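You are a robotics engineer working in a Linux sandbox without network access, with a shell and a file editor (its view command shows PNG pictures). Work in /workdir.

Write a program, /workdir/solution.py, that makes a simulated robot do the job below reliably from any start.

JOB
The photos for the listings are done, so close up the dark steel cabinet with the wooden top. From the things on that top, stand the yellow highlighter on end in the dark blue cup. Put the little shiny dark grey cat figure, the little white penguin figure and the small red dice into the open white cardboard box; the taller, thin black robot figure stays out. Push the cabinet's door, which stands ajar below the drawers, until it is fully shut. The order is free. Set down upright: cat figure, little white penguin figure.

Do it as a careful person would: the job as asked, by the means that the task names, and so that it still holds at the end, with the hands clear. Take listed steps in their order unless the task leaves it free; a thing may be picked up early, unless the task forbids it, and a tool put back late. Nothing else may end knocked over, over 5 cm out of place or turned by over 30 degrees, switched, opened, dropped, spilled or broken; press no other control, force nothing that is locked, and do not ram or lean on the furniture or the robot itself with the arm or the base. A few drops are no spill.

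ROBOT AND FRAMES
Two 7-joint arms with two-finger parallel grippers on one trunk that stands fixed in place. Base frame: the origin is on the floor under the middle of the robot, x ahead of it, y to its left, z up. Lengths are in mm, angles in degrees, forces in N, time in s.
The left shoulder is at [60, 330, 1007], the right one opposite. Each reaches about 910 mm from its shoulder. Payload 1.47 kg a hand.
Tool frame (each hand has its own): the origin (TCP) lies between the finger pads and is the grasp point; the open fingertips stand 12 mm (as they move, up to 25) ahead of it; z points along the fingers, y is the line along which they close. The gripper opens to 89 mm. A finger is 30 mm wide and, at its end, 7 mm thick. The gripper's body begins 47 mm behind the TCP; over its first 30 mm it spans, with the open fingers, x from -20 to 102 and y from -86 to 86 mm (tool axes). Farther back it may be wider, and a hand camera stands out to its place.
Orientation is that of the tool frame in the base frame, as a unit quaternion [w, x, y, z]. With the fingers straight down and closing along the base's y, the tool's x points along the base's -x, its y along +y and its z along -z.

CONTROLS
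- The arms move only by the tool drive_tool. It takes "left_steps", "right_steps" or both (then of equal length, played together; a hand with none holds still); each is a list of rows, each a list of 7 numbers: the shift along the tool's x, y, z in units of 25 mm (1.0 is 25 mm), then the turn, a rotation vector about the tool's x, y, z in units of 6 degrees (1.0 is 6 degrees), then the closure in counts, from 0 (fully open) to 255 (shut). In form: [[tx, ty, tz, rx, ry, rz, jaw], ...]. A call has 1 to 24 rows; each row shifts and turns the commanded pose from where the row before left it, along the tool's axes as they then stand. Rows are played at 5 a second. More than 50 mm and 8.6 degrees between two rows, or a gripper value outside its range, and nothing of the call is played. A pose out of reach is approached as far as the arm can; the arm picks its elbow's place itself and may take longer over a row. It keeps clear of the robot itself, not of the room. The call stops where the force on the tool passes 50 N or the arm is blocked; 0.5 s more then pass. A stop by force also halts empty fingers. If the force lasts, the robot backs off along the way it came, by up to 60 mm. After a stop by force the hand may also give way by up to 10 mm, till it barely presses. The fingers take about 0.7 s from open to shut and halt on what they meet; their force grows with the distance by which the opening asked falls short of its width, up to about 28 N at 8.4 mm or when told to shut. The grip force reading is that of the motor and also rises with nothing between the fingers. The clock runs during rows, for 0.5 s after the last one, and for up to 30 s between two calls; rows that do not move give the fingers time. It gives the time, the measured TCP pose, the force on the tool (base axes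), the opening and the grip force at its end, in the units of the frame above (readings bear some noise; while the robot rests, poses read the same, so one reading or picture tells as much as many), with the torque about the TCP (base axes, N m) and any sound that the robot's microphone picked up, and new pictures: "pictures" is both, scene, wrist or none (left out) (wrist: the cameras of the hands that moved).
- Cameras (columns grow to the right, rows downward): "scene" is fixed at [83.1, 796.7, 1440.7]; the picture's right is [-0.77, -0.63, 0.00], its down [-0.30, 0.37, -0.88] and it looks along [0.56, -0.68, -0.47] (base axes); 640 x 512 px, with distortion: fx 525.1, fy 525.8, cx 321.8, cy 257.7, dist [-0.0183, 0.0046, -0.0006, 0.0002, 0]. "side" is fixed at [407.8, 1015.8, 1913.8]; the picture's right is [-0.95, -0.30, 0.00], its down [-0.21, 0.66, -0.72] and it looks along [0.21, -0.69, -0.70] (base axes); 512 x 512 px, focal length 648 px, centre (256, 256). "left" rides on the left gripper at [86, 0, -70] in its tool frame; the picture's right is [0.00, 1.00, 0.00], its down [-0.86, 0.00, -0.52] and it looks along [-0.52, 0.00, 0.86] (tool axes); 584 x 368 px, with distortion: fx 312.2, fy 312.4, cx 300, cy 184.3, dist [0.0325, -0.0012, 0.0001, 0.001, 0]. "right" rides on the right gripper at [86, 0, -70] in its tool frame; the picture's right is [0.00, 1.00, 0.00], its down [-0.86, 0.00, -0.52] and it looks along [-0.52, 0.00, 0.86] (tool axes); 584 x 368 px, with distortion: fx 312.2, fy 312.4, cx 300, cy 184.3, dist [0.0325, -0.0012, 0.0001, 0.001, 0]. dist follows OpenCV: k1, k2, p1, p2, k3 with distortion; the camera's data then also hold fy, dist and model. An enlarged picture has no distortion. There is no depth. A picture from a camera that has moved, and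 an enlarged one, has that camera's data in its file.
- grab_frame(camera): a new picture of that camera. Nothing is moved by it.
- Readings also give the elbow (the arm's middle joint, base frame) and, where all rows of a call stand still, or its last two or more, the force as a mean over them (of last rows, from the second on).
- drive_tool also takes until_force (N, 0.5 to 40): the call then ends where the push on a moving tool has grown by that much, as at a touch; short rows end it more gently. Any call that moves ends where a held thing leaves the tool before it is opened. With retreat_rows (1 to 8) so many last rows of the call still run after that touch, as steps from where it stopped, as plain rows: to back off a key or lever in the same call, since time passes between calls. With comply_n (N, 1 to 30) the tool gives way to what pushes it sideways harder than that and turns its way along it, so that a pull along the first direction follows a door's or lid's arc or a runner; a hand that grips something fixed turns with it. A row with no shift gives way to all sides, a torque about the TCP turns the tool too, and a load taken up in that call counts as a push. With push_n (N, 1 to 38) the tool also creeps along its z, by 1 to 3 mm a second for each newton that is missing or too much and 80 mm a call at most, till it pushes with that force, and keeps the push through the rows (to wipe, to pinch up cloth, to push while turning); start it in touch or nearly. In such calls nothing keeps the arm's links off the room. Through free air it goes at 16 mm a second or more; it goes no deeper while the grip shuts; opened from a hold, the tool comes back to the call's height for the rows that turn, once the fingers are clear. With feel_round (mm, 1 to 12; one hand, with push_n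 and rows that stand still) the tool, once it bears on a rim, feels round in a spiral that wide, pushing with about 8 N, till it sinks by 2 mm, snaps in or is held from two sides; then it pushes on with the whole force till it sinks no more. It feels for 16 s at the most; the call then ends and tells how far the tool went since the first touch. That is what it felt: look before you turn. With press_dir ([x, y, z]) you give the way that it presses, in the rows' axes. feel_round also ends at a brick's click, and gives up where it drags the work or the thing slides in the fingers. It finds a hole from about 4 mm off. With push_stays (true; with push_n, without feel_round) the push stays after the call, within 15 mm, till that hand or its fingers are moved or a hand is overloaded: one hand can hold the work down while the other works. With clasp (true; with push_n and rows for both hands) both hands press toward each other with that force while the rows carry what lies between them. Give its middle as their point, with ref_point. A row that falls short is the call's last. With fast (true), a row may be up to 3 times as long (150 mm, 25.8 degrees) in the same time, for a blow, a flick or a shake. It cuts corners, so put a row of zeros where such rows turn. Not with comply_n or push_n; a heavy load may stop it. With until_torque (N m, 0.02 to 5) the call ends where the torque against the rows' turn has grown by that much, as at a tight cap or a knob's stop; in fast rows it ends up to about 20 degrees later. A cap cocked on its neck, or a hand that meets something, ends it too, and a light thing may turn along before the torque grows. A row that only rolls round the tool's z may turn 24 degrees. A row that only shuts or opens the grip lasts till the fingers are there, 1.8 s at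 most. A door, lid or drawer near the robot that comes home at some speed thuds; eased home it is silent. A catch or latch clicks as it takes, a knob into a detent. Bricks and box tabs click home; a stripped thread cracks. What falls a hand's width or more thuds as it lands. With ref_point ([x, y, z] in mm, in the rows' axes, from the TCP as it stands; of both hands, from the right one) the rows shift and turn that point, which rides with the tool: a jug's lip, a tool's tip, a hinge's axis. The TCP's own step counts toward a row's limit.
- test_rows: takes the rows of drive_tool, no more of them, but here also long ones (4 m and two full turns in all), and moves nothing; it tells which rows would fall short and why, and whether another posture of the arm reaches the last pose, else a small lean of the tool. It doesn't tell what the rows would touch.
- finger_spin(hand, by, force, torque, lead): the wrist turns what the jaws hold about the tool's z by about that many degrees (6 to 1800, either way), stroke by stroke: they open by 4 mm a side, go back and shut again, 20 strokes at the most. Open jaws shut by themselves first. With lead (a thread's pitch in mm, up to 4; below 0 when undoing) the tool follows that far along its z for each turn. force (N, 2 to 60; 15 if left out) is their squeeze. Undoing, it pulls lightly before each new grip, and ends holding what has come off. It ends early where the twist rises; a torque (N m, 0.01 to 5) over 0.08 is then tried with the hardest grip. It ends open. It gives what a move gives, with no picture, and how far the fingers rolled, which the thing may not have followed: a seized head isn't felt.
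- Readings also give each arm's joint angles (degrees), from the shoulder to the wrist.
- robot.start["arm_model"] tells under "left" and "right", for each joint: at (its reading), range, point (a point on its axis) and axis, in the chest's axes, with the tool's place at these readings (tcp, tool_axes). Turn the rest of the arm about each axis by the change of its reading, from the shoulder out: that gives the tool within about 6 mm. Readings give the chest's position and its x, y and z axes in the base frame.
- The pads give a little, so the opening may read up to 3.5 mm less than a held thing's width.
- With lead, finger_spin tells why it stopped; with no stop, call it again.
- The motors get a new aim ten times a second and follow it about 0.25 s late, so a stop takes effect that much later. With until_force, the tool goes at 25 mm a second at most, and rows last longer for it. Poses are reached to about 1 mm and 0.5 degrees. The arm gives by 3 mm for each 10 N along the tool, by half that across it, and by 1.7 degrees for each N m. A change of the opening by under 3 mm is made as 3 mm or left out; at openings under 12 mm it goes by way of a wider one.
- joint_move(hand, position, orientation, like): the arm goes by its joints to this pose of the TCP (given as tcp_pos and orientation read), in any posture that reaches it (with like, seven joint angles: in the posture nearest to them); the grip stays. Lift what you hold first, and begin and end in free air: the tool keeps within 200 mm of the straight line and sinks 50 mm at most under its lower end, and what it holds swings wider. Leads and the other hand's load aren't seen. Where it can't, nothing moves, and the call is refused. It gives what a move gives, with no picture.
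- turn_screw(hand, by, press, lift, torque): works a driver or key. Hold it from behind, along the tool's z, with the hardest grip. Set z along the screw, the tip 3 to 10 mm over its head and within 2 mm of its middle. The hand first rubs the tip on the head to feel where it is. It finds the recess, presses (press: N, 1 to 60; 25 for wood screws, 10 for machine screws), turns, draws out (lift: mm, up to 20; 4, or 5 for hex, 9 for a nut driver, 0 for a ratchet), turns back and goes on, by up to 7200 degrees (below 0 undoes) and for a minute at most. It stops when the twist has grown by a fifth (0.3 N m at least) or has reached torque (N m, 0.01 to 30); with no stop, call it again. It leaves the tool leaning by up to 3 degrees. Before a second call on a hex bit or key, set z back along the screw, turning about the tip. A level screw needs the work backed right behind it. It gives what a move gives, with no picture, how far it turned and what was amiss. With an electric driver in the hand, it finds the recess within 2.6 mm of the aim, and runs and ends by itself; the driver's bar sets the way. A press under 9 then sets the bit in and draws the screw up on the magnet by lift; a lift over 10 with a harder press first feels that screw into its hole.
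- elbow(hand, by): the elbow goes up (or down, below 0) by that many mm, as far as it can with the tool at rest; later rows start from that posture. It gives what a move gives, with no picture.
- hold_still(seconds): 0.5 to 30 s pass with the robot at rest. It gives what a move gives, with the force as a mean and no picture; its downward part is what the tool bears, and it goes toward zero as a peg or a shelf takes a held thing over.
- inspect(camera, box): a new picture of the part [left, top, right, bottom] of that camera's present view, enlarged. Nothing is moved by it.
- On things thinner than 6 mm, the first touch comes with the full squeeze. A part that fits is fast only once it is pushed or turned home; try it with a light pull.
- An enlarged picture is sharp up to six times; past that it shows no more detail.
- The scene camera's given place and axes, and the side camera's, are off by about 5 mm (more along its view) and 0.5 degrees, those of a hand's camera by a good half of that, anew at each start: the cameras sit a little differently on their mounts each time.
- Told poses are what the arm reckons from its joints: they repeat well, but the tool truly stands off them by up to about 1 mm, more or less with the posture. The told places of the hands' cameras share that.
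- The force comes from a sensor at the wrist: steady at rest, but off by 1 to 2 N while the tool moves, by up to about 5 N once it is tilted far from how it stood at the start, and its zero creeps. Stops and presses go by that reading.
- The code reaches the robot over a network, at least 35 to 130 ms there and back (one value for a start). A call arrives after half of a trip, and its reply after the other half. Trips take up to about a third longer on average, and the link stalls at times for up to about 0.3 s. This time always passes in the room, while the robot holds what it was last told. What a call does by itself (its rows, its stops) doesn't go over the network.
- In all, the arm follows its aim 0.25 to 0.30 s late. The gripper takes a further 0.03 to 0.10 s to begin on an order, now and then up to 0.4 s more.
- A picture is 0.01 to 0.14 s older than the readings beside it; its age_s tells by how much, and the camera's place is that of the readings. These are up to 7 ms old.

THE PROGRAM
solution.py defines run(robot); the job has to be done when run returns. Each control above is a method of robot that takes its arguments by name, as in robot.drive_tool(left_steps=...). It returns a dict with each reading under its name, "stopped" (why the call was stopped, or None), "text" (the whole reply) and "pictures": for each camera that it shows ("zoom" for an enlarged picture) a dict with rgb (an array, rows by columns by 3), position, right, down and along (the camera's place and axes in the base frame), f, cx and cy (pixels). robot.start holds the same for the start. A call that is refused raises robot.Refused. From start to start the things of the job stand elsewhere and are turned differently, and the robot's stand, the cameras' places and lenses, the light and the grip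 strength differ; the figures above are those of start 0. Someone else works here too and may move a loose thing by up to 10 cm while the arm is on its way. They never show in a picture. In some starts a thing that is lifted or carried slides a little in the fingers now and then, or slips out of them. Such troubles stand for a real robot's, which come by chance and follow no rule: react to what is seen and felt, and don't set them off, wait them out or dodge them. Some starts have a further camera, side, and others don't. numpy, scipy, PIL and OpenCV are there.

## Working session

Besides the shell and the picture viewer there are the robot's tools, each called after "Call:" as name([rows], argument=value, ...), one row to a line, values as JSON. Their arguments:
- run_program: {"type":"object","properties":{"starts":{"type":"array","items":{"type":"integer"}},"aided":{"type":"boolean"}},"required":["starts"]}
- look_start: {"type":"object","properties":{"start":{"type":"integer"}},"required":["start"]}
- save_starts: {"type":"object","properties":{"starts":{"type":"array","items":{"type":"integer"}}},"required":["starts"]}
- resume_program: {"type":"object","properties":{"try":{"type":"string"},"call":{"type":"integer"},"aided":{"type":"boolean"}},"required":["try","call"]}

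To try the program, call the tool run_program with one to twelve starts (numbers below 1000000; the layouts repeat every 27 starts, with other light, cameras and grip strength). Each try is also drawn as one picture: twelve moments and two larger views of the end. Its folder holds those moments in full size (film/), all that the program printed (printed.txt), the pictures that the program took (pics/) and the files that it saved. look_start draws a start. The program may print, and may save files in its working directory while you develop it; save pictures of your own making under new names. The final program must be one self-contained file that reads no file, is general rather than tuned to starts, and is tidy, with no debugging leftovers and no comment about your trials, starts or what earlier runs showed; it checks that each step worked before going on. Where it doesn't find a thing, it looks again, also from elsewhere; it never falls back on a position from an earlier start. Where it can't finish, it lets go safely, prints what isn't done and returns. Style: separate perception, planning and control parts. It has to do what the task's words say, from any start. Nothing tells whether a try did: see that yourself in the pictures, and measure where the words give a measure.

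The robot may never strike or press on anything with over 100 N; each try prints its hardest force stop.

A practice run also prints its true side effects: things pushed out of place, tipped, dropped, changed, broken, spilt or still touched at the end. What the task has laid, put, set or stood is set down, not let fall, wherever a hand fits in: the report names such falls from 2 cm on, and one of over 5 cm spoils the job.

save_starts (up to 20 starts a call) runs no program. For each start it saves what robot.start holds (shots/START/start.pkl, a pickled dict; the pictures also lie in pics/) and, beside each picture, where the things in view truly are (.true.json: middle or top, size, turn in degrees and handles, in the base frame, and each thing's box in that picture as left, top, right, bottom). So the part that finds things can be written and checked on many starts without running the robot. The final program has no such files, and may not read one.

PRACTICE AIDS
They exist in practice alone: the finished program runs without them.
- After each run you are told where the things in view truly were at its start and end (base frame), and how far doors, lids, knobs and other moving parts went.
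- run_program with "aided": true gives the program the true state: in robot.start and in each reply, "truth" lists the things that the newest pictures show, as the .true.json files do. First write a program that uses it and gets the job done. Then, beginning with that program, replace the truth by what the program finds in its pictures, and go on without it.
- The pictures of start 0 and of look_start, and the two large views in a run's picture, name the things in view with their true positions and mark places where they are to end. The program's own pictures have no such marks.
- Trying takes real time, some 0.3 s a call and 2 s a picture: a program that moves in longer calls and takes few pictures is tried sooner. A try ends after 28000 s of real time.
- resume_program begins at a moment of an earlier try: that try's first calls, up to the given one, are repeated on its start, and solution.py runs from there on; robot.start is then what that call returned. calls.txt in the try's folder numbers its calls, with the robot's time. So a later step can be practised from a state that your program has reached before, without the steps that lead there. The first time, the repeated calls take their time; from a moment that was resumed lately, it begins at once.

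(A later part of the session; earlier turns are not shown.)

```bash
cd /workdir && cat src/10_models* src/20_world*
```

```text
"""Clear the cabinet's top into the cup and the box, and push the cabinet's door shut.

Parts: models (sizes of the furniture, the things and the robot), perception (pictures to poses),
planning (grasps, set-downs and free paths), control (robot calls) and the job itself.
Lengths are in mm, poses are 4x4 matrices in the base frame, joint angles are in radians.
"""
from collections import namedtuple
from copy import copy
from itertools import islice, product

import cv2
import numpy as np
from scipy.optimize import minimize
from scipy.sparse.csgraph import dijkstra
from scipy.spatial.transform import Rotation

# ======================================================================================
# MODELS
# ======================================================================================

HANDS = ("left", "right")
UP = np.array([0.0, 0.0, 1.0])


class Setback(Exception):
    """A step did not work out; the job looks again and plans anew."""


def shift(x=0.0, y=0.0, z=0.0):
    """Translation(s) as pose matrices; the arguments broadcast."""
    xyz = np.stack(np.broadcast_arrays(x, y, z), -1)
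    pose = np.tile(np.eye(4), xyz.shape[:-1] + (1, 1))
    pose[..., :3, 3] = xyz
    return pose


def turn(axis, degrees):
    """Rotation(s) about the axis 'x', 'y' or 'z' as pose matrices."""
    angle = np.radians(degrees)
    i, j = {"x": (1, 2), "y": (2, 0), "z": (0, 1)}[axis]
    pose = np.tile(np.eye(4), np.shape(angle) + (1, 1))
    pose[..., i, i] = pose[..., j, j] = np.cos(angle)
    pose[..., j, i], pose[..., i, j] = np.sin(angle), -np.sin(angle)
    return pose


def leaning(tilt):
    """Tool pointing down and leaning toward +x by `tilt` degrees, its camera on the +x side."""
    return turn("y", -np.asarray(tilt, float)) @ turn("x", 180)


def apply(pose, points):
    return np.asarray(points, float) @ pose[:3, :3].T + pose[:3, 3]


def moved(pose, offset):
    pose = pose.copy()
    pose[..., :3, 3] += offset
    return pose


def heading(vector):
    return np.degrees(np.arctan2(vector[..., 1], vector[..., 0]))


def norm(vectors):
    return np.linalg.norm(vectors, axis=-1)


def grid(*axes):
    """All combinations of the axes' values, one flat array per axis."""
    return [a.ravel() for a in np.meshgrid(*axes, indexing="ij")]


def beads(start, end, radius, gap):
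    """A row of spheres (x, y, z, radius) at most `gap` apart."""
    count = int(np.ceil(norm(np.subtract(end, start)) / gap)) + 1
    return np.c_[np.linspace(start, end, count), np.full(count, radius)]


def placed(pose, spheres):
    return np.c_[apply(pose, spheres[:, :3]), spheres[:, 3]]


def cuboid(low, high, step=np.inf):
    """Points that span a block: its corners, and more in between if they would lie over `step` apart."""
    return np.c_[tuple(grid(*(np.linspace(a, b, 2 + int((b - a) / step)) for a, b in zip(low, high))))]


def lathe(*rings, sides=12):
    """Points that span a round body about z, from its (height, radius) rings."""
    angles = np.linspace(0, 2 * np.pi, sides, endpoint=False)
    return np.concatenate([np.c_[radius * np.cos(angles), radius * np.sin(angles), np.full(sides, z)] for z, radius in rings])


# ---- Furniture, in the cabinet's frame: origin under the door's hinge, x inward, y to the left.
TOP, TOP_THICKNESS = 930.0, 28.0
TOP_FRONT, TOP_BACK, TOP_RIGHT, TOP_LEFT = -3.0, 455.0, -305.0, 695.0
DOOR_WIDTH, DOOR_THICKNESS, DOOR_BOTTOM, DOOR_TOP = 627.0, 20.0, 165.0, 600.0
CARCASS = ((-5, -1300, 0), (TOP_BACK, 700, TOP))
FIXTURES = (
    ((-66, -1000, 920), (TOP_BACK, TOP_RIGHT + 2, 1610)),   # light tent
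    ((TOP_BACK, -1500, 0), (600, 1500, 2500)),              # wall
    ((412, -65, TOP), (TOP_BACK, 25, 1105)),                # socket, plug and hanging cord
    ((-38, -325, 640), (0, -105, 850)),                     # drawer handles
    ((-38, 200, 640), (0, 445, 850)),                       # drawer handles of the left neighbour
    ((-38, 35, 300), (0, 75, 490)),                         # its door handle
    ((-150, -1300, 600), (0, -630, 900)),                   # open drawers of the right neighbour
    ((-900, -1500, 0), (0, -700, 720)),                     # boxes on the floor
)
UNSEEN_CLUTTER = ((TOP_FRONT, TOP_RIGHT, TOP), (TOP_BACK, TOP_LEFT, TOP + 125))
CORD = ((445, -28), (405, -45), (365, -78), (335, -118), (316, -160), (325, -198), (341, -235), (346, -275), (341, -303))
SURFACE = cuboid((TOP_FRONT, TOP_RIGHT, TOP), (TOP_BACK, TOP_LEFT, TOP), 50)
FRONT_EDGE = cuboid((TOP_FRONT, TOP_RIGHT, TOP - TOP_THICKNESS), (TOP_FRONT, TOP_LEFT, TOP), 50)
WALL = cuboid((TOP_BACK, TOP_RIGHT, TOP), (TOP_BACK, TOP_LEFT, TOP + 300), 100)
WIRING = [np.r_[cuboid((*a, TOP), (*a, TOP + 8)), cuboid((*b, TOP), (*b, TOP + 8))] for a, b in zip(CORD, CORD[1:])]
WIRING += [cuboid((425, -65, 1015), (TOP_BACK, 25, 1105)), cuboid((430, -35, TOP), (450, -10, 1015))]

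# ---- Things. Their frames have z along their axis and the origin at their foot.
CAT, PENGUIN, DICE, PEN = "cat figure", "penguin figure", "dice", "highlighter"
CUP, BOX, ROBOT_FIGURE = "cup", "box", "robot figure"
FIGURES = (CAT, PENGUIN)
GOALS = {PEN: CUP, DICE: BOX, PENGUIN: BOX, CAT: BOX}
BOX_HALF, BOX_HEIGHT, BOX_WALL, BOX_FLOOR = (85.0, 60.0), 60.0, 2.5, 3.0
CUP_FOOT_RADIUS, CUP_RIM_RADIUS, CUP_HEIGHT, CUP_WALL, CUP_FLOOR = 35.0, 40.0, 110.0, 3.5, 4.0
PEN_CAP = 29.5

# Length along the axis, height of the axis when lying, jaw opening to take it and to let it go, heights on
# the axis where it is pinched when standing and when lying, and spheres that stand in for it as an obstacle.
Shape = namedtuple("Shape", "length lying_height take_opening release_opening standing_holds lying_holds spheres")
SHAPES = {
    CAT: Shape(50, 9.0, 46, 24, (36, 41), (37.5, 16),
               np.array([(0, 0, 10, 12.0), (0, 0, 24, 9), (0, 0, 40, 11)])),
    PENGUIN: Shape(39, 8.5, 46, 28, (14, 34), (34, 14),
                   np.array([(0, 0, 11, 12.5), (0, 0, 20, 10), (0, 0, 31, 9)])),
    DICE: Shape(19, 9.5, 46, 28, (), (), np.array([(0, 0, 9.5, 14.0)])),
    PEN: Shape(99, 7.5, 42, 26, (), (78, 62, 46, 14),
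               np.r_[beads((0, 0, 9), (0, 0, 24), 12, 8), beads((0, 0, 34), (0, 0, 92), 7.5, 8)]),
    ROBOT_FIGURE: Shape(75, 8.0, 0, 0, (), (), beads((0, 0, 12), (0, 0, 62), 19, 17)),
}


# How things look: convex parts by the tint that they show. The first tint is the most telling one.
BOX_RIM = cuboid((-BOX_HALF[0], -BOX_HALF[1], BOX_HEIGHT), (*BOX_HALF, BOX_HEIGHT))
BOX_CORNERS = np.array([(1, 1, 0), (1, -1, 0), (-1, -1, 0), (-1, 1, 0)]) * (*np.subtract(BOX_HALF, BOX_WALL), 0) + BOX_FLOOR * UP
BOX_CREASES = [np.array([corner, end]) for corner, neighbour in zip(BOX_CORNERS, np.roll(BOX_CORNERS, 1, 0))
               for end in (neighbour, corner + BOX_HEIGHT * UP)]
CUP_RIM = lathe((CUP_HEIGHT, CUP_RIM_RADIUS), sides=24)
LOOKS = {
    CAT: {"speck": [lathe((0, 10), (3, 10)), lathe((3, 5), (8, 8), (13, 9.3), (18, 8), (22, 4.5)), lathe((22, 5.5), (33, 4.5)),
                    lathe((33, 4), (36, 6.6), (41, 6.8), (49, 3.5))]},
    PENGUIN: {"speck": [lathe((0, 6.5), (7, 10), (13, 11), (21, 9.5), (26, 5)), lathe((26, 5), (30, 7.5), (35, 7.2), (39, 3))]},
    DICE: {"red": [cuboid((-9.2, -9.2, 0), (9.2, 9.2, 18.8))]},
    PEN: {"yellow": [lathe((PEN_CAP, 7.8), (100, 7.8))], "speck": [lathe((-1, 8.5), (PEN_CAP, 8.5))]},
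    ROBOT_FIGURE: {"speck": [cuboid((-6, -10, 0), (6, 10, 35)), cuboid((-6, -15, 35), (6, 15, 62)), lathe((62, 6), (75, 6))]},
    CUP: {"blue": [CUP_RIM], "plain": [np.r_[CUP_RIM, lathe((0, CUP_FOOT_RADIUS), sides=24)]]},
    BOX: {"plain": [np.r_[BOX_RIM, BOX_RIM * (1, 1, 0)]],
          "ridge": [np.r_[side, side - BOX_WALL * np.sign(side) * (1, 1, 0)]
                    for side in (BOX_RIM[BOX_RIM[:, axis] * sign > 0] for axis, sign in product((0, 1), (1, -1)))]},
}
FIGURE_LIGHT = {CAT: 0.0, PENGUIN: 0.45}  # logarithm of their brightness beside the wood's


def is_upright(pose):
    return pose[2, 2] > 0.9


def lying_pose(name, x, y, direction, floor=TOP):
    """Pose of a thing that lies with its middle at (x, y) and its top end toward `direction`."""
    shape = SHAPES[name]
    return shift(x, y, floor + shape.lying_height) @ turn("z", direction) @ turn("y", 90) @ shift(z=-shape.length / 2)


def middle(name, pose):
    return apply(pose, (0, 0, SHAPES[name].length / 2)) if name in SHAPES else pose[:3, 3]


def displacement(name, before, after):
    """How far the thing's corners or ends have moved between two poses."""
    marks = BOX_RIM if name == BOX else np.outer((0, SHAPES[name].length if name in SHAPES else 0), UP)
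    return norm(apply(before, marks)[:, None] - apply(after, marks)).min(1).max()


# ---- Robot: stand, joint chain (modified DH: twist sign, length, offset) and link shapes.
STAND = (((-135, -465, 690), (175, 465, 740)), ((-100, -100, 0), (100, 100, 690)), ((-140, -35, 740), (-70, 35, 1900)))
SHOULDER = {"left": np.array([60.0, 330.0, 1007.0]), "right": np.array([60.0, -330.0, 1007.0])}
CHAIN = ((0, 0, 0), (-1, 0, 0), (1, 0, 293), (1, 52.5, 0), (1, 77.5, 342.5), (1, 0, 0), (-1, 76, 97))
FLANGE_TO_TCP, MOST_WRIST_DISTANCE = 149.8, 643.0
JOINT_LOW = np.radians([-168, -60, -168, 25, -168, -70, -168])
JOINT_HIGH = np.radians([168, 108, 168, 145, 168, 160, 168])
READING_SIGN = {"left": np.array([-1, 1, -1, -1, -1, 1, -1]), "right": np.array([1, 1, 1, -1, 1, 1, 1])}
READING_ZERO = np.array([0, 0, 0, 180.0, 0, 0, 0])
LINKS = (  # link, capsule ends and radius for the right arm; the left arm is its mirror image
    (0, (0, 0, -200), (0, 0, 0), 50), (0, (0, 0, 0), (0, 80, 0), 50),
    (1, (0, 0, 80), (0, -60, 80), 50), (1, (0, -60, 80), (0, -150, 0), 50),
    (2, (0, 0, -140), (20, 0, -10), 50), (2, (52.5, 0, 0), (52.5, -78, 0), 47),
    (3, (0, 0, 78), (77.5, -80, 74), 47), (3, (77.5, -80, 74), (77.5, -90, 0), 48),
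    (4, (0, 0, -230), (0, 0, -150), 43), (4, (0, 0, -150), (0, 52, -60), 39), (4, (0, 52, -60), (0, 52, 0), 41),
    (5, (0, 0, -30), (0, 0, 30), 42), (5, (0, 0, 0), (76, 0, 0), 42),
)
PARKED = {"left": np.radians([75, -55, 0, 45, 0, 100, 0.0]), "right": np.radians([-70, -55, 0, 45, 0, 100, 0.0])}
PAD_HALF_WIDTH, PAD_LENGTH, PAD_THICKNESS, FULL_OPENING = 16.0, 40.0, 7.0, 89.0
CAMERA_PLACE, CAMERA_TILT = np.array([86.0, 0.0, -70.0]), 31.2
SHUT_FINGERS = [cuboid((0, -5.9, 0), (13.4, 5.9, 24.5)), cuboid((-5, -13.1, -5), (5, 13.1, 16))]


def other_hand(hand):
    return HANDS[1 - HANDS.index(hand)]


def link_spheres(hand):
    """The link that carries each sphere of the arm, and the spheres in their links' frames."""
    rows = [(link, beads(a, b, radius, 40)) for link, a, b, radius in LINKS]
    owner = np.concatenate([np.full(len(s), link) for link, s in rows])
    spheres = np.concatenate([s for _, s in rows])
    if hand == "left":
        spheres[np.arange(len(owner)), np.where(owner % 2, 2, 1)] *= -1
    return owner, spheres


ARMS = {hand: link_spheres(hand) for hand in HANDS}


def fingertip(opening):
    """How far the fingertips stand ahead of the TCP."""
    return 25.3 - 55 + np.sqrt(55 ** 2 - (opening / 2 - 9) ** 2)


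def both_fingers(spheres):
    return np.r_[spheres, spheres * (1, -1, 1, 1)]


def pad_spheres(opening):
    tip, y = fingertip(opening), opening / 2 + PAD_THICKNESS / 2
    rows = [beads((x, y, tip - 3.5), (x, y, tip - PAD_LENGTH + 3.5), 3.5, 6) for x in np.linspace(-12.5, 12.5, 5)]
    return both_fingers(np.concatenate(rows))


def housing_spheres(opening):
    """Close-fitting spheres for all of the gripper but its pads."""
    tip, half = fingertip(opening), opening / 2
    joint = np.array([0, half + 11, tip - 45])
    corner = (0, np.interp(opening, (0, 19, 54, 89), (47, 55, 69, 80)), np.interp(opening, (0, 19, 54, 89), (-42, -44, -53, -65)))
    finger = [beads((x, half + 9.5, tip - 13), (x, half + 9.5, tip - 40), 4.5, 7) for x in (-4, 4)]
    finger += [beads(joint + (x, 0, 0), (x, 22, -52), 6, 8) for x in (-9, 0, 9)]
    finger += [beads(joint, corner, 7.5, 8), beads(corner, (0, 45, -78), 7.5, 9)]
    body = []
    for z, back, front in ((-56, -11, 20), (-69, -13, 21), (-83, -15, 22), (-98, -18, 23)):
        outline = [(back, -42, z), (back, 42, z), (front, 42, z), (front, -42, z)]
        body += [beads(a, b, 10, 14)[1:] for a, b in zip(outline, outline[1:] + outline[:1])]
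    body += [beads((4, -28, -56), (4, 28, -56), 10, 14), beads((0, -20, -122), (0, 20, -122), 35, 14)]
    body += [beads((0, 0, -155), (0, 0, -250), 41, 24), [(0, 42, -160, 13)]]
    body += [beads((x, -13, z), (x, 13, z), 5, 9) for x, z in product((-51, -38), (-85, -99, -114))]
    body += [beads((35, 0, -120), (83, 0, -90), 7, 9), [(90.5, 0, -82, 20)]]
    return np.concatenate([both_fingers(np.concatenate(finger))] + body)


def gripper_spheres(opening):
    return np.r_[pad_spheres(opening), housing_spheres(opening)]


def hull_spheres(opening):
    """A few generous spheres that enclose the whole gripper."""
    tip, half = fingertip(opening), opening / 2
    finger = [(x, half + 5, tip - z, 14) for x, z in product((-8, 8), (9, 26))]
    finger += [(0, half + 11, tip - 48, 22), (0, 44 + 0.3 * opening, -45 - 0.2 * opening, 21),
               (4, 32, -72, 36), (2, 22, -115, 41)]
    body = [(4, 0, -72, 36), (-42, 0, -99, 29), (60, 0, -105, 20), (90.5, 0, -82, 22),
            (0, 5, -160, 50), (0, 0, -205, 45), (0, 0, -250, 44)]
    return np.r_[both_fingers(np.array(finger)), body]


class World:
    """What the robot believes: the cabinet's frame, the door's angle, the resting things' poses, its own postures."""

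    def __init__(self, cabinet, postures):
        self.cabinet, self.door_angle, self.things, self.postures = cabinet, 0.0, {}, postures
        self.held = None

    def on_top(self, point):
        x, y, _ = apply(np.linalg.inv(self.cabinet), point)
        return TOP_FRONT < x < TOP_BACK and TOP_RIGHT < y < TOP_LEFT

    def is_within(self, container, points):
        """Whether the points lie over the floor of the box or the cup."""
        if container not in self.things:
            return np.zeros(np.shape(points)[:-1], bool)
        local = apply(np.linalg.inv(self.things[container]), points)[..., :2]
        return np.all(np.abs(local) < BOX_HALF, -1) if container == BOX else norm(local) < CUP_RIM_RADIUS

    def contents(self, container):
        return [name for name in GOALS if name in self.things and self.is_within(container, middle(name, self.things[name]))]

    def is_stowed(self, name):
        return name in self.contents(GOALS[name]) and (name not in FIGURES or is_upright(self.things[name]))

    def missing(self):
        return [name for name in LOOKS if name not in self.things and name != self.held]

    def with_things(self, things):
        world = copy(self)
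        world.things = dict(things)
        return world

    def with_idle_arm_parked(self, busy):
        world = copy(self)
        world.postures = {hand: q if hand == busy else PARKED[hand] for hand, q in self.postures.items()}
        return world
```

```bash
cd /workdir && cat src/24_views* src/26_finding* src/28_eyes*
```

```text
# ======================================================================================
# PERCEPTION
# ======================================================================================

# ---- Pictures, and what their pixels say.

def ramp(value, against, in_favour):
    """Evidence that runs from -1 to +1."""
    return np.clip(2 * (value - against) / (in_favour - against) - 1, -1, 1).astype(np.float32)


def morph(image, operation, size):
    size = 2 * int(size / 2) + 1
    return cv2.morphologyEx(image, operation, np.ones((size, size), np.uint8))


def slopes(image):
    return cv2.Sobel(image, -1, 1, 0, scale=1 / 8), cv2.Sobel(image, -1, 0, 1, scale=1 / 8)


class View:
    """A picture freed from distortion, with its camera. Its tints are maps of evidence for kinds of surface."""

    def __init__(self, picture):
        self.position = np.array(picture["position"], float)
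        self.axes = np.array([picture[key] for key in ("right", "down", "along")])
        self.focus = np.array([picture["f"], picture.get("fy", picture["f"])])
        self.centre = np.array([picture["cx"], picture["cy"]])
        self.scale = picture["f"] / max(self.position[2] - TOP, 60)  # pixels to the mm, at the most, on the top
        lens = np.eye(3)
        lens[[0, 1], [0, 1]], lens[:2, 2] = self.focus, self.centre
        self.size = np.array(picture["rgb"].shape[1::-1])
        maps = cv2.initUndistortRectifyMap(lens, np.array(picture.get("dist", np.zeros(5))), None, lens,
                                           tuple(self.size.tolist()), cv2.CV_32FC1)
        self.rgb = cv2.remap(picture["rgb"].astype(np.float32), *maps, cv2.INTER_LINEAR, borderMode=cv2.BORDER_REPLICATE)
        self.clear = np.all([(m > 2) & (m < end - 3) for m, end in zip(maps, self.size)], 0)
        self.read_tints()

    def read_tints(self):
        """Colour ratios relative to the wood's; they hardly change with the light or in shadow."""
        logs = np.log(cv2.GaussianBlur(self.rgb, (0, 0), 0.8) + 6)
        red, green, blue = logs.transpose(2, 0, 1)
        woody = (np.abs(red - green - 0.27) < 0.15) & (np.abs(red - blue - 0.8) < 0.3) & (red > 4.3)
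        wood = np.median(logs[woody], 0) if woody.mean() > 0.02 else np.log([170, 130, 76], dtype=np.float32)
        red, green, blue = (logs - wood).transpose(2, 0, 1)
        bluish, greenish = blue - red, green - red
        self.light = (red + green + blue) / 3
        ground = morph(np.maximum(cv2.GaussianBlur(bluish, (0, 0), 2), -0.05), cv2.MORPH_OPEN, 36 * self.scale)
        black = np.minimum(ramp(morph(self.light, cv2.MORPH_BLACKHAT, 36 * self.scale), 0.7, 1.2), ramp(greenish, 0.4, 0.2))
        speck = np.maximum(ramp(bluish - ground, 0.15, 0.5), black)
        yellow = np.minimum(ramp(green - blue + 0.5 * np.minimum(green, 0), 0.2, 0.65), ramp(abs(greenish - 0.3), 0.5, 0.3))
        murk = np.minimum(ramp(self.light, -1.4, -1.9), 0)
        self.tints = {
            "wood": np.min([ramp(np.abs(bluish), 0.55, 0.35), ramp(greenish, 0.8, 0.5), ramp(self.light, -1.6, -1.2)], 0),
            "plain": np.maximum(np.minimum(ramp(bluish, 0.25, 0.55), ramp(blue - green, -0.35, -0.05)), murk),
            "speck": np.maximum(speck, np.minimum(yellow, 0)) * (1 + ramp(ground, 0.45, 0.3)) / 2,
            "yellow": np.maximum(yellow, np.minimum(speck, 0)),
            "red": np.maximum(morph(ramp(greenish, -0.12, -0.45), cv2.MORPH_CLOSE, 4 * self.scale), np.minimum(speck, 0)),
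            "pink": morph(ramp(greenish, 0.15, -0.1), cv2.MORPH_CLOSE, 4 * self.scale),
            "blue": np.maximum(ramp(blue - green, 0.55, 0.85), murk),
            "green": ramp(green - blue + wood[1] - wood[2], 0.3, 0.6),
            "ridge": 2 + 2 * ramp(morph(blue, cv2.MORPH_TOPHAT, 5 * self.scale + 4), 0.04, 0.3),
        }

    def project(self, points):
        """Pixels of those points that lie in front of the camera."""
        local = (points - self.position) @ self.axes.T
        local = local[local[:, 2] > 20]
        return local[:, :2] / local[:, 2:] * self.focus + self.centre

    def point_at(self, pixel, height):
        ray = np.append((pixel - self.centre) / self.focus, 1) @ self.axes
        return self.position + ray * (height - self.position[2]) / ray[2]

    def hide(self, spheres):
        """Disregard the pixels that the spheres cover."""
        mask = np.zeros(self.size[::-1], np.uint8)
        depth = (spheres[:, :3] - self.position) @ self.axes[2]
        spheres, depth = spheres[depth > spheres[:, 3] + 20], depth[depth > spheres[:, 3] + 20]
        radii = self.focus[0] * (spheres[:, 3] + 1) * norm(spheres[:, :3] - self.position) / depth ** 2
        for (u, v), radius in zip(self.project(spheres[:, :3]), radii):
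            cv2.circle(mask, (int(u), int(v)), int(radius) + 2, 1, -1)
        self.clear &= mask == 0

    def outline(self, parts):
        """The window of the picture that convex parts lie in, and their mask in it."""
        hulls = [pixels for pixels in map(self.project, parts) if len(pixels)]
        every = np.concatenate(hulls) if hulls else np.zeros((1, 2))
        low = np.clip(every.min(0) - 3, 0, self.size - 1).astype(int)
        high = np.clip(every.max(0) + 5, low + 1, self.size).astype(int)
        mask = np.zeros((high - low)[::-1], np.uint8)
        for pixels in hulls:
            cv2.fillConvexPoly(mask, cv2.convexHull(((pixels - low) * 16).astype(np.int32)), 1, shift=4)
        return (slice(low[1], high[1]), slice(low[0], high[0])), mask

    def cover(self, pose, parts, margin=0.0):
        """Mask of the parts in the whole picture, grown or shrunk by about `margin` mm."""
        cover = np.zeros(self.size[::-1], np.uint8)
        window, cover[window] = self.outline([apply(pose, part) for part in parts])
        scale = self.focus[0] / norm(apply(pose, parts[0].mean(0)) - self.position)
        return morph(cover, cv2.MORPH_DILATE if margin > 0 else cv2.MORPH_ERODE, 2 * abs(margin) * scale + 1) > 0

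    def roughness(self, within):
        """Evidence for a body with crisp edges on the smooth floor of the box."""
        grey = cv2.GaussianBlur(np.sqrt(self.rgb.mean(2) + 4), (0, 0), 1.2)
        bends = np.sqrt(sum(cv2.Sobel(grey, -1, *order) ** 2 for order in ((2, 0), (1, 1), (1, 1), (0, 2))))
        bends = cv2.GaussianBlur(bends, (0, 0), 1.2)
        bends = np.where(within, bends / np.median(bends), 0)
        solid = morph(morph(bends, cv2.MORPH_CLOSE, 10 * self.scale), cv2.MORPH_OPEN, 6 * self.scale + 3)
        return ramp(solid, 1.5, 3.5)

    def edges(self):
        """Evidence for a crisp edge, as a quadratic form (xx, xy, yy) in the direction across it."""
        fine = cv2.GaussianBlur(np.sqrt(self.rgb + 4), (0, 0), 1.0)
        x, y = slopes(fine - cv2.GaussianBlur(fine, (0, 0), 4))
        form = np.dstack([(x * x).mean(2), (x * y).mean(2), (y * y).mean(2)])
        strength = form[..., :1] + form[..., 2:]
        return 4 * cv2.GaussianBlur(form / (strength + 0.08 ** 2 + 3 * np.median(strength)), (0, 0), 0.8) - np.float32([1.2, 0, 1.2])


# ---- Fitting the models to the evidence.

# A pose, the evidence summed over its outlines, the mean evidence there, how light the body is beside the wood,
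# and how much of its outline the best view shows, and shows filled.
Fit = namedtuple("Fit", "pose score match light shown filled")


class Search:
    """The evidence that some views hold for one body: pairs of a view and its maps for the body's tints."""

    def __init__(self, looks, witnesses):
        self.looks, self.tint, self.witnesses = looks, next(iter(looks)), witnesses
        self.points = np.concatenate([part for parts in looks.values() for part in parts])

    def outlines(self, pose):
        for tint, parts in self.looks.items():
            parts = [apply(pose, part) for part in parts]
            for view, maps in self.witnesses:
                yield view, maps[tint], *view.outline(parts)

    def score(self, pose):
        return sum(float((evidence[window] * mask).sum()) for _, evidence, window, mask in self.outlines(pose))

    def match(self, pose):
        weight = sum(float((np.abs(evidence[window]) * mask).sum()) for _, evidence, window, mask in self.outlines(pose))
        return self.score(pose) / max(weight, 1)

    def judge(self, pose):
        shown, filled, lights = 0.0, 0.0, [[0.0]]
        for view, evidence, window, mask in islice(self.outlines(pose), len(self.witnesses)):
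            pixels = view.project(apply(pose, np.concatenate(self.looks[self.tint]))).astype(np.float32)
            whole = max(mask.sum(), 1, 0.8 * cv2.contourArea(cv2.convexHull(pixels)) if len(pixels) else np.inf)
            inside = evidence[window] * mask
            shown, filled = max(shown, np.sum(np.abs(inside) > 0.3) / whole), max(filled, np.sum(inside > 0.3) / whole)
            lights.append(view.light[window][inside > 0.3])
        return Fit(pose, self.score(pose), self.match(pose), np.percentile(np.concatenate(lights), 70), shown, filled)

    def refine(self, pose, step, trust=0.01):
        """Shift and turn the body on its floor till it fits best, trying steps of about `step` mm first.

        With more trust in the given pose, it takes clearer evidence to move it.
        """
        centre, lever = apply(pose, self.points.mean(0)), np.ptp(self.points, axis=0).max() / 2
        drag = trust * lever * sum((view.focus[0] / norm(view.position - centre)) ** 2 for view, _ in self.witnesses)

        def changed(change):
            return moved(turn("z", np.degrees(change[2] / lever)) @ moved(pose, -centre), centre + (*change[:2], 0))

        def cost(change):
            return drag * norm(change) - self.score(changed(change))

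        change = np.zeros(3)
        for size in (step, -step / 3):
            simplex = change + np.r_[np.zeros((1, 3)), size * np.eye(3)]
            change = minimize(cost, change, method="Nelder-Mead",
                              options=dict(initial_simplex=simplex, xatol=0.3, fatol=np.inf)).x
        return self.judge(changed(change))

    def seeds(self, width, height, count=3):
        """Spots at that height behind the densest patches of evidence."""
        spots = []
        for view, maps in self.witnesses:
            size = max(3, int(0.7 * width * view.scale))
            density = cv2.blur(maps[self.tint], (size, size))
            for _ in range(count):
                _, peak, _, pixel = cv2.minMaxLoc(cv2.GaussianBlur(density, (0, 0), 2))
                if peak < 0.05:
                    break
                cv2.circle(density, pixel, 2 * size + 4, -1, -1)
                spot = view.point_at(pixel, height)
                if all(norm(spot - other) > width for other in spots):
                    spots.append(spot)
        return spots

    def best_near(self, poses, step, tries=2):
        """The best fit that grows out of the most promising of the poses."""
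        promising = sorted(poses, key=self.score, reverse=True)[:tries]
        return max((self.refine(pose, step) for pose in promising), key=lambda fit: fit.score)


class Tracing(Search):
    """A search that goes mostly by crisp edges along the outline, so that shadows do not mislead it. For close views."""

    def support(self, pose):
        """Summed over the views: the evidence within the outline and along it, and the outline's visible length."""
        total = np.zeros(3)
        for (_, maps), (_, evidence, window, mask) in zip(self.witnesses, self.outlines(pose)):
            x, y = slopes(cv2.GaussianBlur(mask.astype(np.float32), (0, 0), 0.9))
            form, seen, length = maps["edges"][window], maps["ground"][window], np.hypot(x, y) + 1e-6
            along = (x * x * form[..., 0] + 2 * x * y * form[..., 1] + y * y * form[..., 2]) / length
            total += (evidence[window] * mask).sum(), along[seen].sum(), length[seen].sum()
        return total

    def score(self, pose):
        return self.support(pose) @ (0.3, 6, 0)

    def match(self, pose):
        _, along, length = self.support(pose)
        return along / max(length, 1) - 0.35


def find_cabinet(views, guess=None):
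    """The cabinet's frame, from its wooden top."""
    search = Search({"wood": [np.r_[SURFACE, FRONT_EDGE]]}, [(view, {"wood": view.tints["wood"] * view.clear}) for view in views])
    if guess is not None:
        return search.refine(guess, 8)
    poses = [shift(x, y) @ turn("z", yaw) @ shift(*-SURFACE.mean(0)[:2])
             for x, y, _ in search.seeds(150, TOP, 2) for yaw in range(-60, 91, 15)]
    return search.best_near(poses, 64, 4) if poses else None


def open_ground(view, world, name, boxed):
    """Pixels that can tell about the thing: those with a known background and nothing else in them."""
    if boxed:
        ground = view.cover(world.things[BOX], [BOX_RIM], -6) & ~view.cover(world.things[BOX], BOX_CREASES, 3)
    else:
        ground = view.cover(world.cabinet, [SURFACE], -5)
        if name in (BOX, CUP):
            ground |= view.cover(world.cabinet, [SURFACE[SURFACE[:, 0] > TOP_BACK - 60], WALL], -5)
        ground &= ~view.cover(world.cabinet, WIRING, 6)
    for other, pose in world.things.items():
        if other != name and not (boxed and other == BOX):
            ground &= ~view.cover(pose, [part for parts in LOOKS[other].values() for part in parts], 4)
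    return ground & view.clear


def search_for(name, views, world, boxed=False, traced=False):
    """The search for a thing on the top or in the box. In there, figures hardly differ in tint and are always traced."""
    witnesses, traced = [], name in FIGURES and (traced or boxed)
    for view in views:
        ground = open_ground(view, world, name, boxed)
        tints = dict(view.tints)
        if boxed:
            tints.update(speck=view.roughness(ground), red=tints["pink"])
        elif name in FIGURES:
            tints["speck"] = np.clip(tints["speck"] + 0.6 * (1 + view.roughness(ground)), -1, 1)
        maps = {tint: tints[tint] * ground for tint in LOOKS[name]}
        witnesses.append((view, {**maps, "edges": view.edges(), "ground": ground} if traced else maps))
    return (Tracing if traced else Search)(LOOKS[name], witnesses)


def resting_fit(search, name, spot, floor):
    """The best fit near the spot. A figure counts as lying only where that fits clearly better."""
    step, spread, turn_step, fits = 25 if name in (BOX, CUP) else 6, np.zeros(1), 30, []
    if isinstance(search, Tracing):
        step, spread, turn_step = 3, np.arange(-15, 16, 5), 20
    spots = list(product(spot[0] + spread, spot[1] + spread))
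    if name != PEN:
        turns = {BOX: range(0, 180, 20), DICE: (0, 30, 60), ROBOT_FIGURE: (0, 60, 120)}.get(name, (0,))
        fits.append(search.best_near([shift(*xy, floor) @ turn("z", yaw) for xy in spots for yaw in turns], step))
    if name == PEN or name in FIGURES:
        slid = shift(z=-12 * (name == PEN))
        fits.append(search.best_near([lying_pose(name, *xy, yaw, floor) @ slid for xy in spots for yaw in range(0, 360, turn_step)],
                                     step, 5))
    return max(fits, key=lambda fit: fit.score * (1.15 if is_upright(fit.pose) else 1))


def sightings(name, views, world, boxed=False):
    """Convincing fits of the thing on the top or in the box, apart from each other, the best first."""
    search, floor = search_for(name, views, world, boxed), TOP + BOX_FLOOR * boxed
    width, height = {BOX: (100, 45), CUP: (60, 105), ROBOT_FIGURE: (20, 45), PEN: (15, 8), DICE: (18, 10)}.get(name, (18, 18))
    fits = [resting_fit(search, name, spot, floor) for spot in search.seeds(width, floor + height)]
    found = []
    for fit in sorted(fits, key=lambda fit: -fit.score):
        here = middle(name, fit.pose)
        has_room = world.is_within(BOX, apply(fit.pose, search.points)).mean() > 0.95 if boxed else world.on_top(here)
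        if (has_room and fit.filled > (0.25 if name == CUP else 0.45) and fit.match > 0.1 and (name != ROBOT_FIGURE or fit.light < -0.5)
                and all(norm(here - middle(name, other.pose)) > 22 for other in found)):
            found.append(fit)
    return found


def find_things(names, views, world, boxed=False):
    """Enter those of the named things in the world that the views show, the large and telling ones first."""
    for name in (CUP, BOX, PEN, DICE, ROBOT_FIGURE):
        for fit in sightings(name, views, world, boxed)[:1] if name in names else ():
            world.things[name] = fit.pose
    figures = {name: sightings(name, views, world, boxed)[:2] for name in FIGURES if name in names}
    choices = []
    for fits in product(*([None, *found] for found in figures.values())):
        chosen = {name: fit for name, fit in zip(figures, fits) if fit}
        spots = [middle(name, fit.pose) for name, fit in chosen.items()]
        if len(spots) < 2 or norm(spots[0] - spots[1]) > 16:
            worth = sum(np.log(fit.score) - ((fit.light - FIGURE_LIGHT[name]) / 0.4) ** 2 for name, fit in chosen.items())
            choices.append((len(chosen), worth, chosen))
    world.things.update({name: fit.pose for name, fit in max(choices, key=lambda choice: choice[:2])[2].items()})


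def find_door_angle(views, cabinet):
    """The angle at which the views show the lit top edge of the door standing out, or None."""
    angles = np.arange(6, 61, 0.5)
    angle, across, along = grid(angles, np.linspace(-14, DOOR_THICKNESS + 14, 13), np.linspace(200, DOOR_WIDTH - 10, 40))
    points = (cabinet @ turn("z", -angle) @ shift(across, -along, DOOR_TOP))[:, :3, 3]
    total = np.zeros(len(angles))
    for view in views:
        if len(pixels := view.project(points)) == len(points):
            pixels = pixels.astype(np.float32).reshape(-1, 40, 2)
            light = cv2.remap(np.where(view.clear, view.light, np.nan), pixels, None, cv2.INTER_LINEAR,
                              borderValue=np.nan).reshape(len(angles), 13, 40)
            strip, sides = light[:, 5:8].mean(1), (light[:, :3].mean(1), light[:, -3:].mean(1))
            contrasts = [np.nan_to_num(np.tanh((strip - side) / 0.15)).mean(1) for side in sides]
            total += sum(contrasts)
    return angles[total.argmax()] if total.max() > 0.8 else None


# ---- Keeping the world up to date.

FINGER_REACH, FINGER_DISTANCE = 20, 116.0  # pixels that the fingers may be off, and their distance from the camera


def finger_votes(view, tool):
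    """How well the outline of the shut fingers fits the picture, for each shift of it by up to FINGER_REACH pixels."""
    mask = view.cover(tool, SHUT_FINGERS).astype(np.float32)
    top, left, right, reach = rows.min() - 8, columns.min() - 8, columns.max() + 8, FINGER_REACH
    edges = (cv2.GaussianBlur(mask, (0, 0), 2) - cv2.GaussianBlur(mask, (0, 0), 0.8))[top:top + 60, left:right]
    grey = np.log(view.rgb.mean(2) + 20)[top - reach:top + 60 + reach, left - reach:right + reach]
    return cv2.matchTemplate(grey, edges, cv2.TM_CCOEFF)


class Eyes:
    """Takes the pictures. Whenever a hand's jaws are shut, it learns how that hand's camera really sits."""

    def __init__(self, rig):
        self.rig, self.votes = rig, {}

    def view(self, camera, picture=None):
        view = View(picture or self.rig.picture(camera))
        if camera in HANDS and self.rig.opening(camera) < 1:
            self.votes[camera] = self.votes.get(camera, 0) + finger_votes(view, self.rig.pose(camera))
        if camera in self.votes:
            pixels = np.array(cv2.minMaxLoc(self.votes[camera])[3]) - FINGER_REACH
            view.position -= (pixels / view.focus * FINGER_DISTANCE) @ view.axes[:2]
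        view.hide(self.rig.body())
        return view

    def calibrate(self, hand):
        """Make sure that the hand's camera has seen the shut fingers."""
        if hand not in self.votes:
            self.view(hand)

    def fixed_views(self):
        return [self.view(camera) for camera in self.rig.cameras if camera not in HANDS]


def world_from(views, postures):
    """The world with its cabinet and door but no things yet, or None if the cabinet does not show."""
    fit = find_cabinet(views)
    if fit is None or fit.match < 0.3:
        return None
    world = World(fit.pose, postures)
    world.door_angle = find_door_angle(views, fit.pose) or 0.0
    return world


def things_on_top(views, world):
    """All things found anew, and those that the views say nothing against.

    The cup and the box keep their contents unless they have moved.
    """
    seen, inside = world.with_things({}), {container: world.contents(container) for container in (CUP, BOX)}
    loose = [name for name in LOOKS if name not in inside[CUP] + inside[BOX]]
    find_things(loose, views, seen)
    for name in set(loose) & set(world.things) - set(seen.things):
        pose = tracked(name, views, seen.with_things({**seen.things, name: world.things[name]}))
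        if pose is not None:
            seen.things[name] = pose
    for container, contents in inside.items():
        if contents and container in seen.things and displacement(container, world.things[container], seen.things[container]) < 10:
            seen.things.update({name: world.things[name] for name in (container, *contents)})
    return seen.things


def tracked(name, views, world):
    """The thing's pose as close views show it, or None if it is gone. It stays as it was if they cannot tell."""
    search = search_for(name, views, world, name in world.contents(BOX))
    fit = search.refine(world.things[name], 4, 0.3 if name in GOALS else 0.1)
    if fit.shown < 0.25:
        return world.things[name]
    return fit.pose if fit.match > {BOX: 0.6, CUP: 0.15}.get(name, -0.2) else None


def examined(name, views, world):
    """The figure's pose, standing or lying, as close views of its place show it, or None if it is gone."""
    boxed, believed = name in world.contents(BOX), world.things[name]
    search = search_for(name, views, world, boxed, traced=True)
    if search.judge(believed).shown < 0.25:
        return believed
    fit = resting_fit(search, name, middle(name, believed), TOP + BOX_FLOOR * boxed)
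    return fit.pose if fit.match > -0.1 else None


def check_box(views, world):
    """Bring the box's contents up to date, and look in it for the things that are missing."""
    for name in world.contents(BOX):
        world.things[name] = (examined if name in FIGURES else tracked)(name, views, world)
        if world.things[name] is None:
            del world.things[name]
    find_things([name for name in world.missing() if name in GOALS], views, world, boxed=True)


def shows_pen_in_cup(view, world):
    mouth = view.cover(world.things[CUP], [CUP_RIM], -6) & view.clear
    scale = view.focus[0] / norm(world.things[CUP][:3, 3] + CUP_HEIGHT / 2 * UP - view.position)
    return np.sum(mouth & (view.tints["green"] > 0.3)) > 60 * scale ** 2
```

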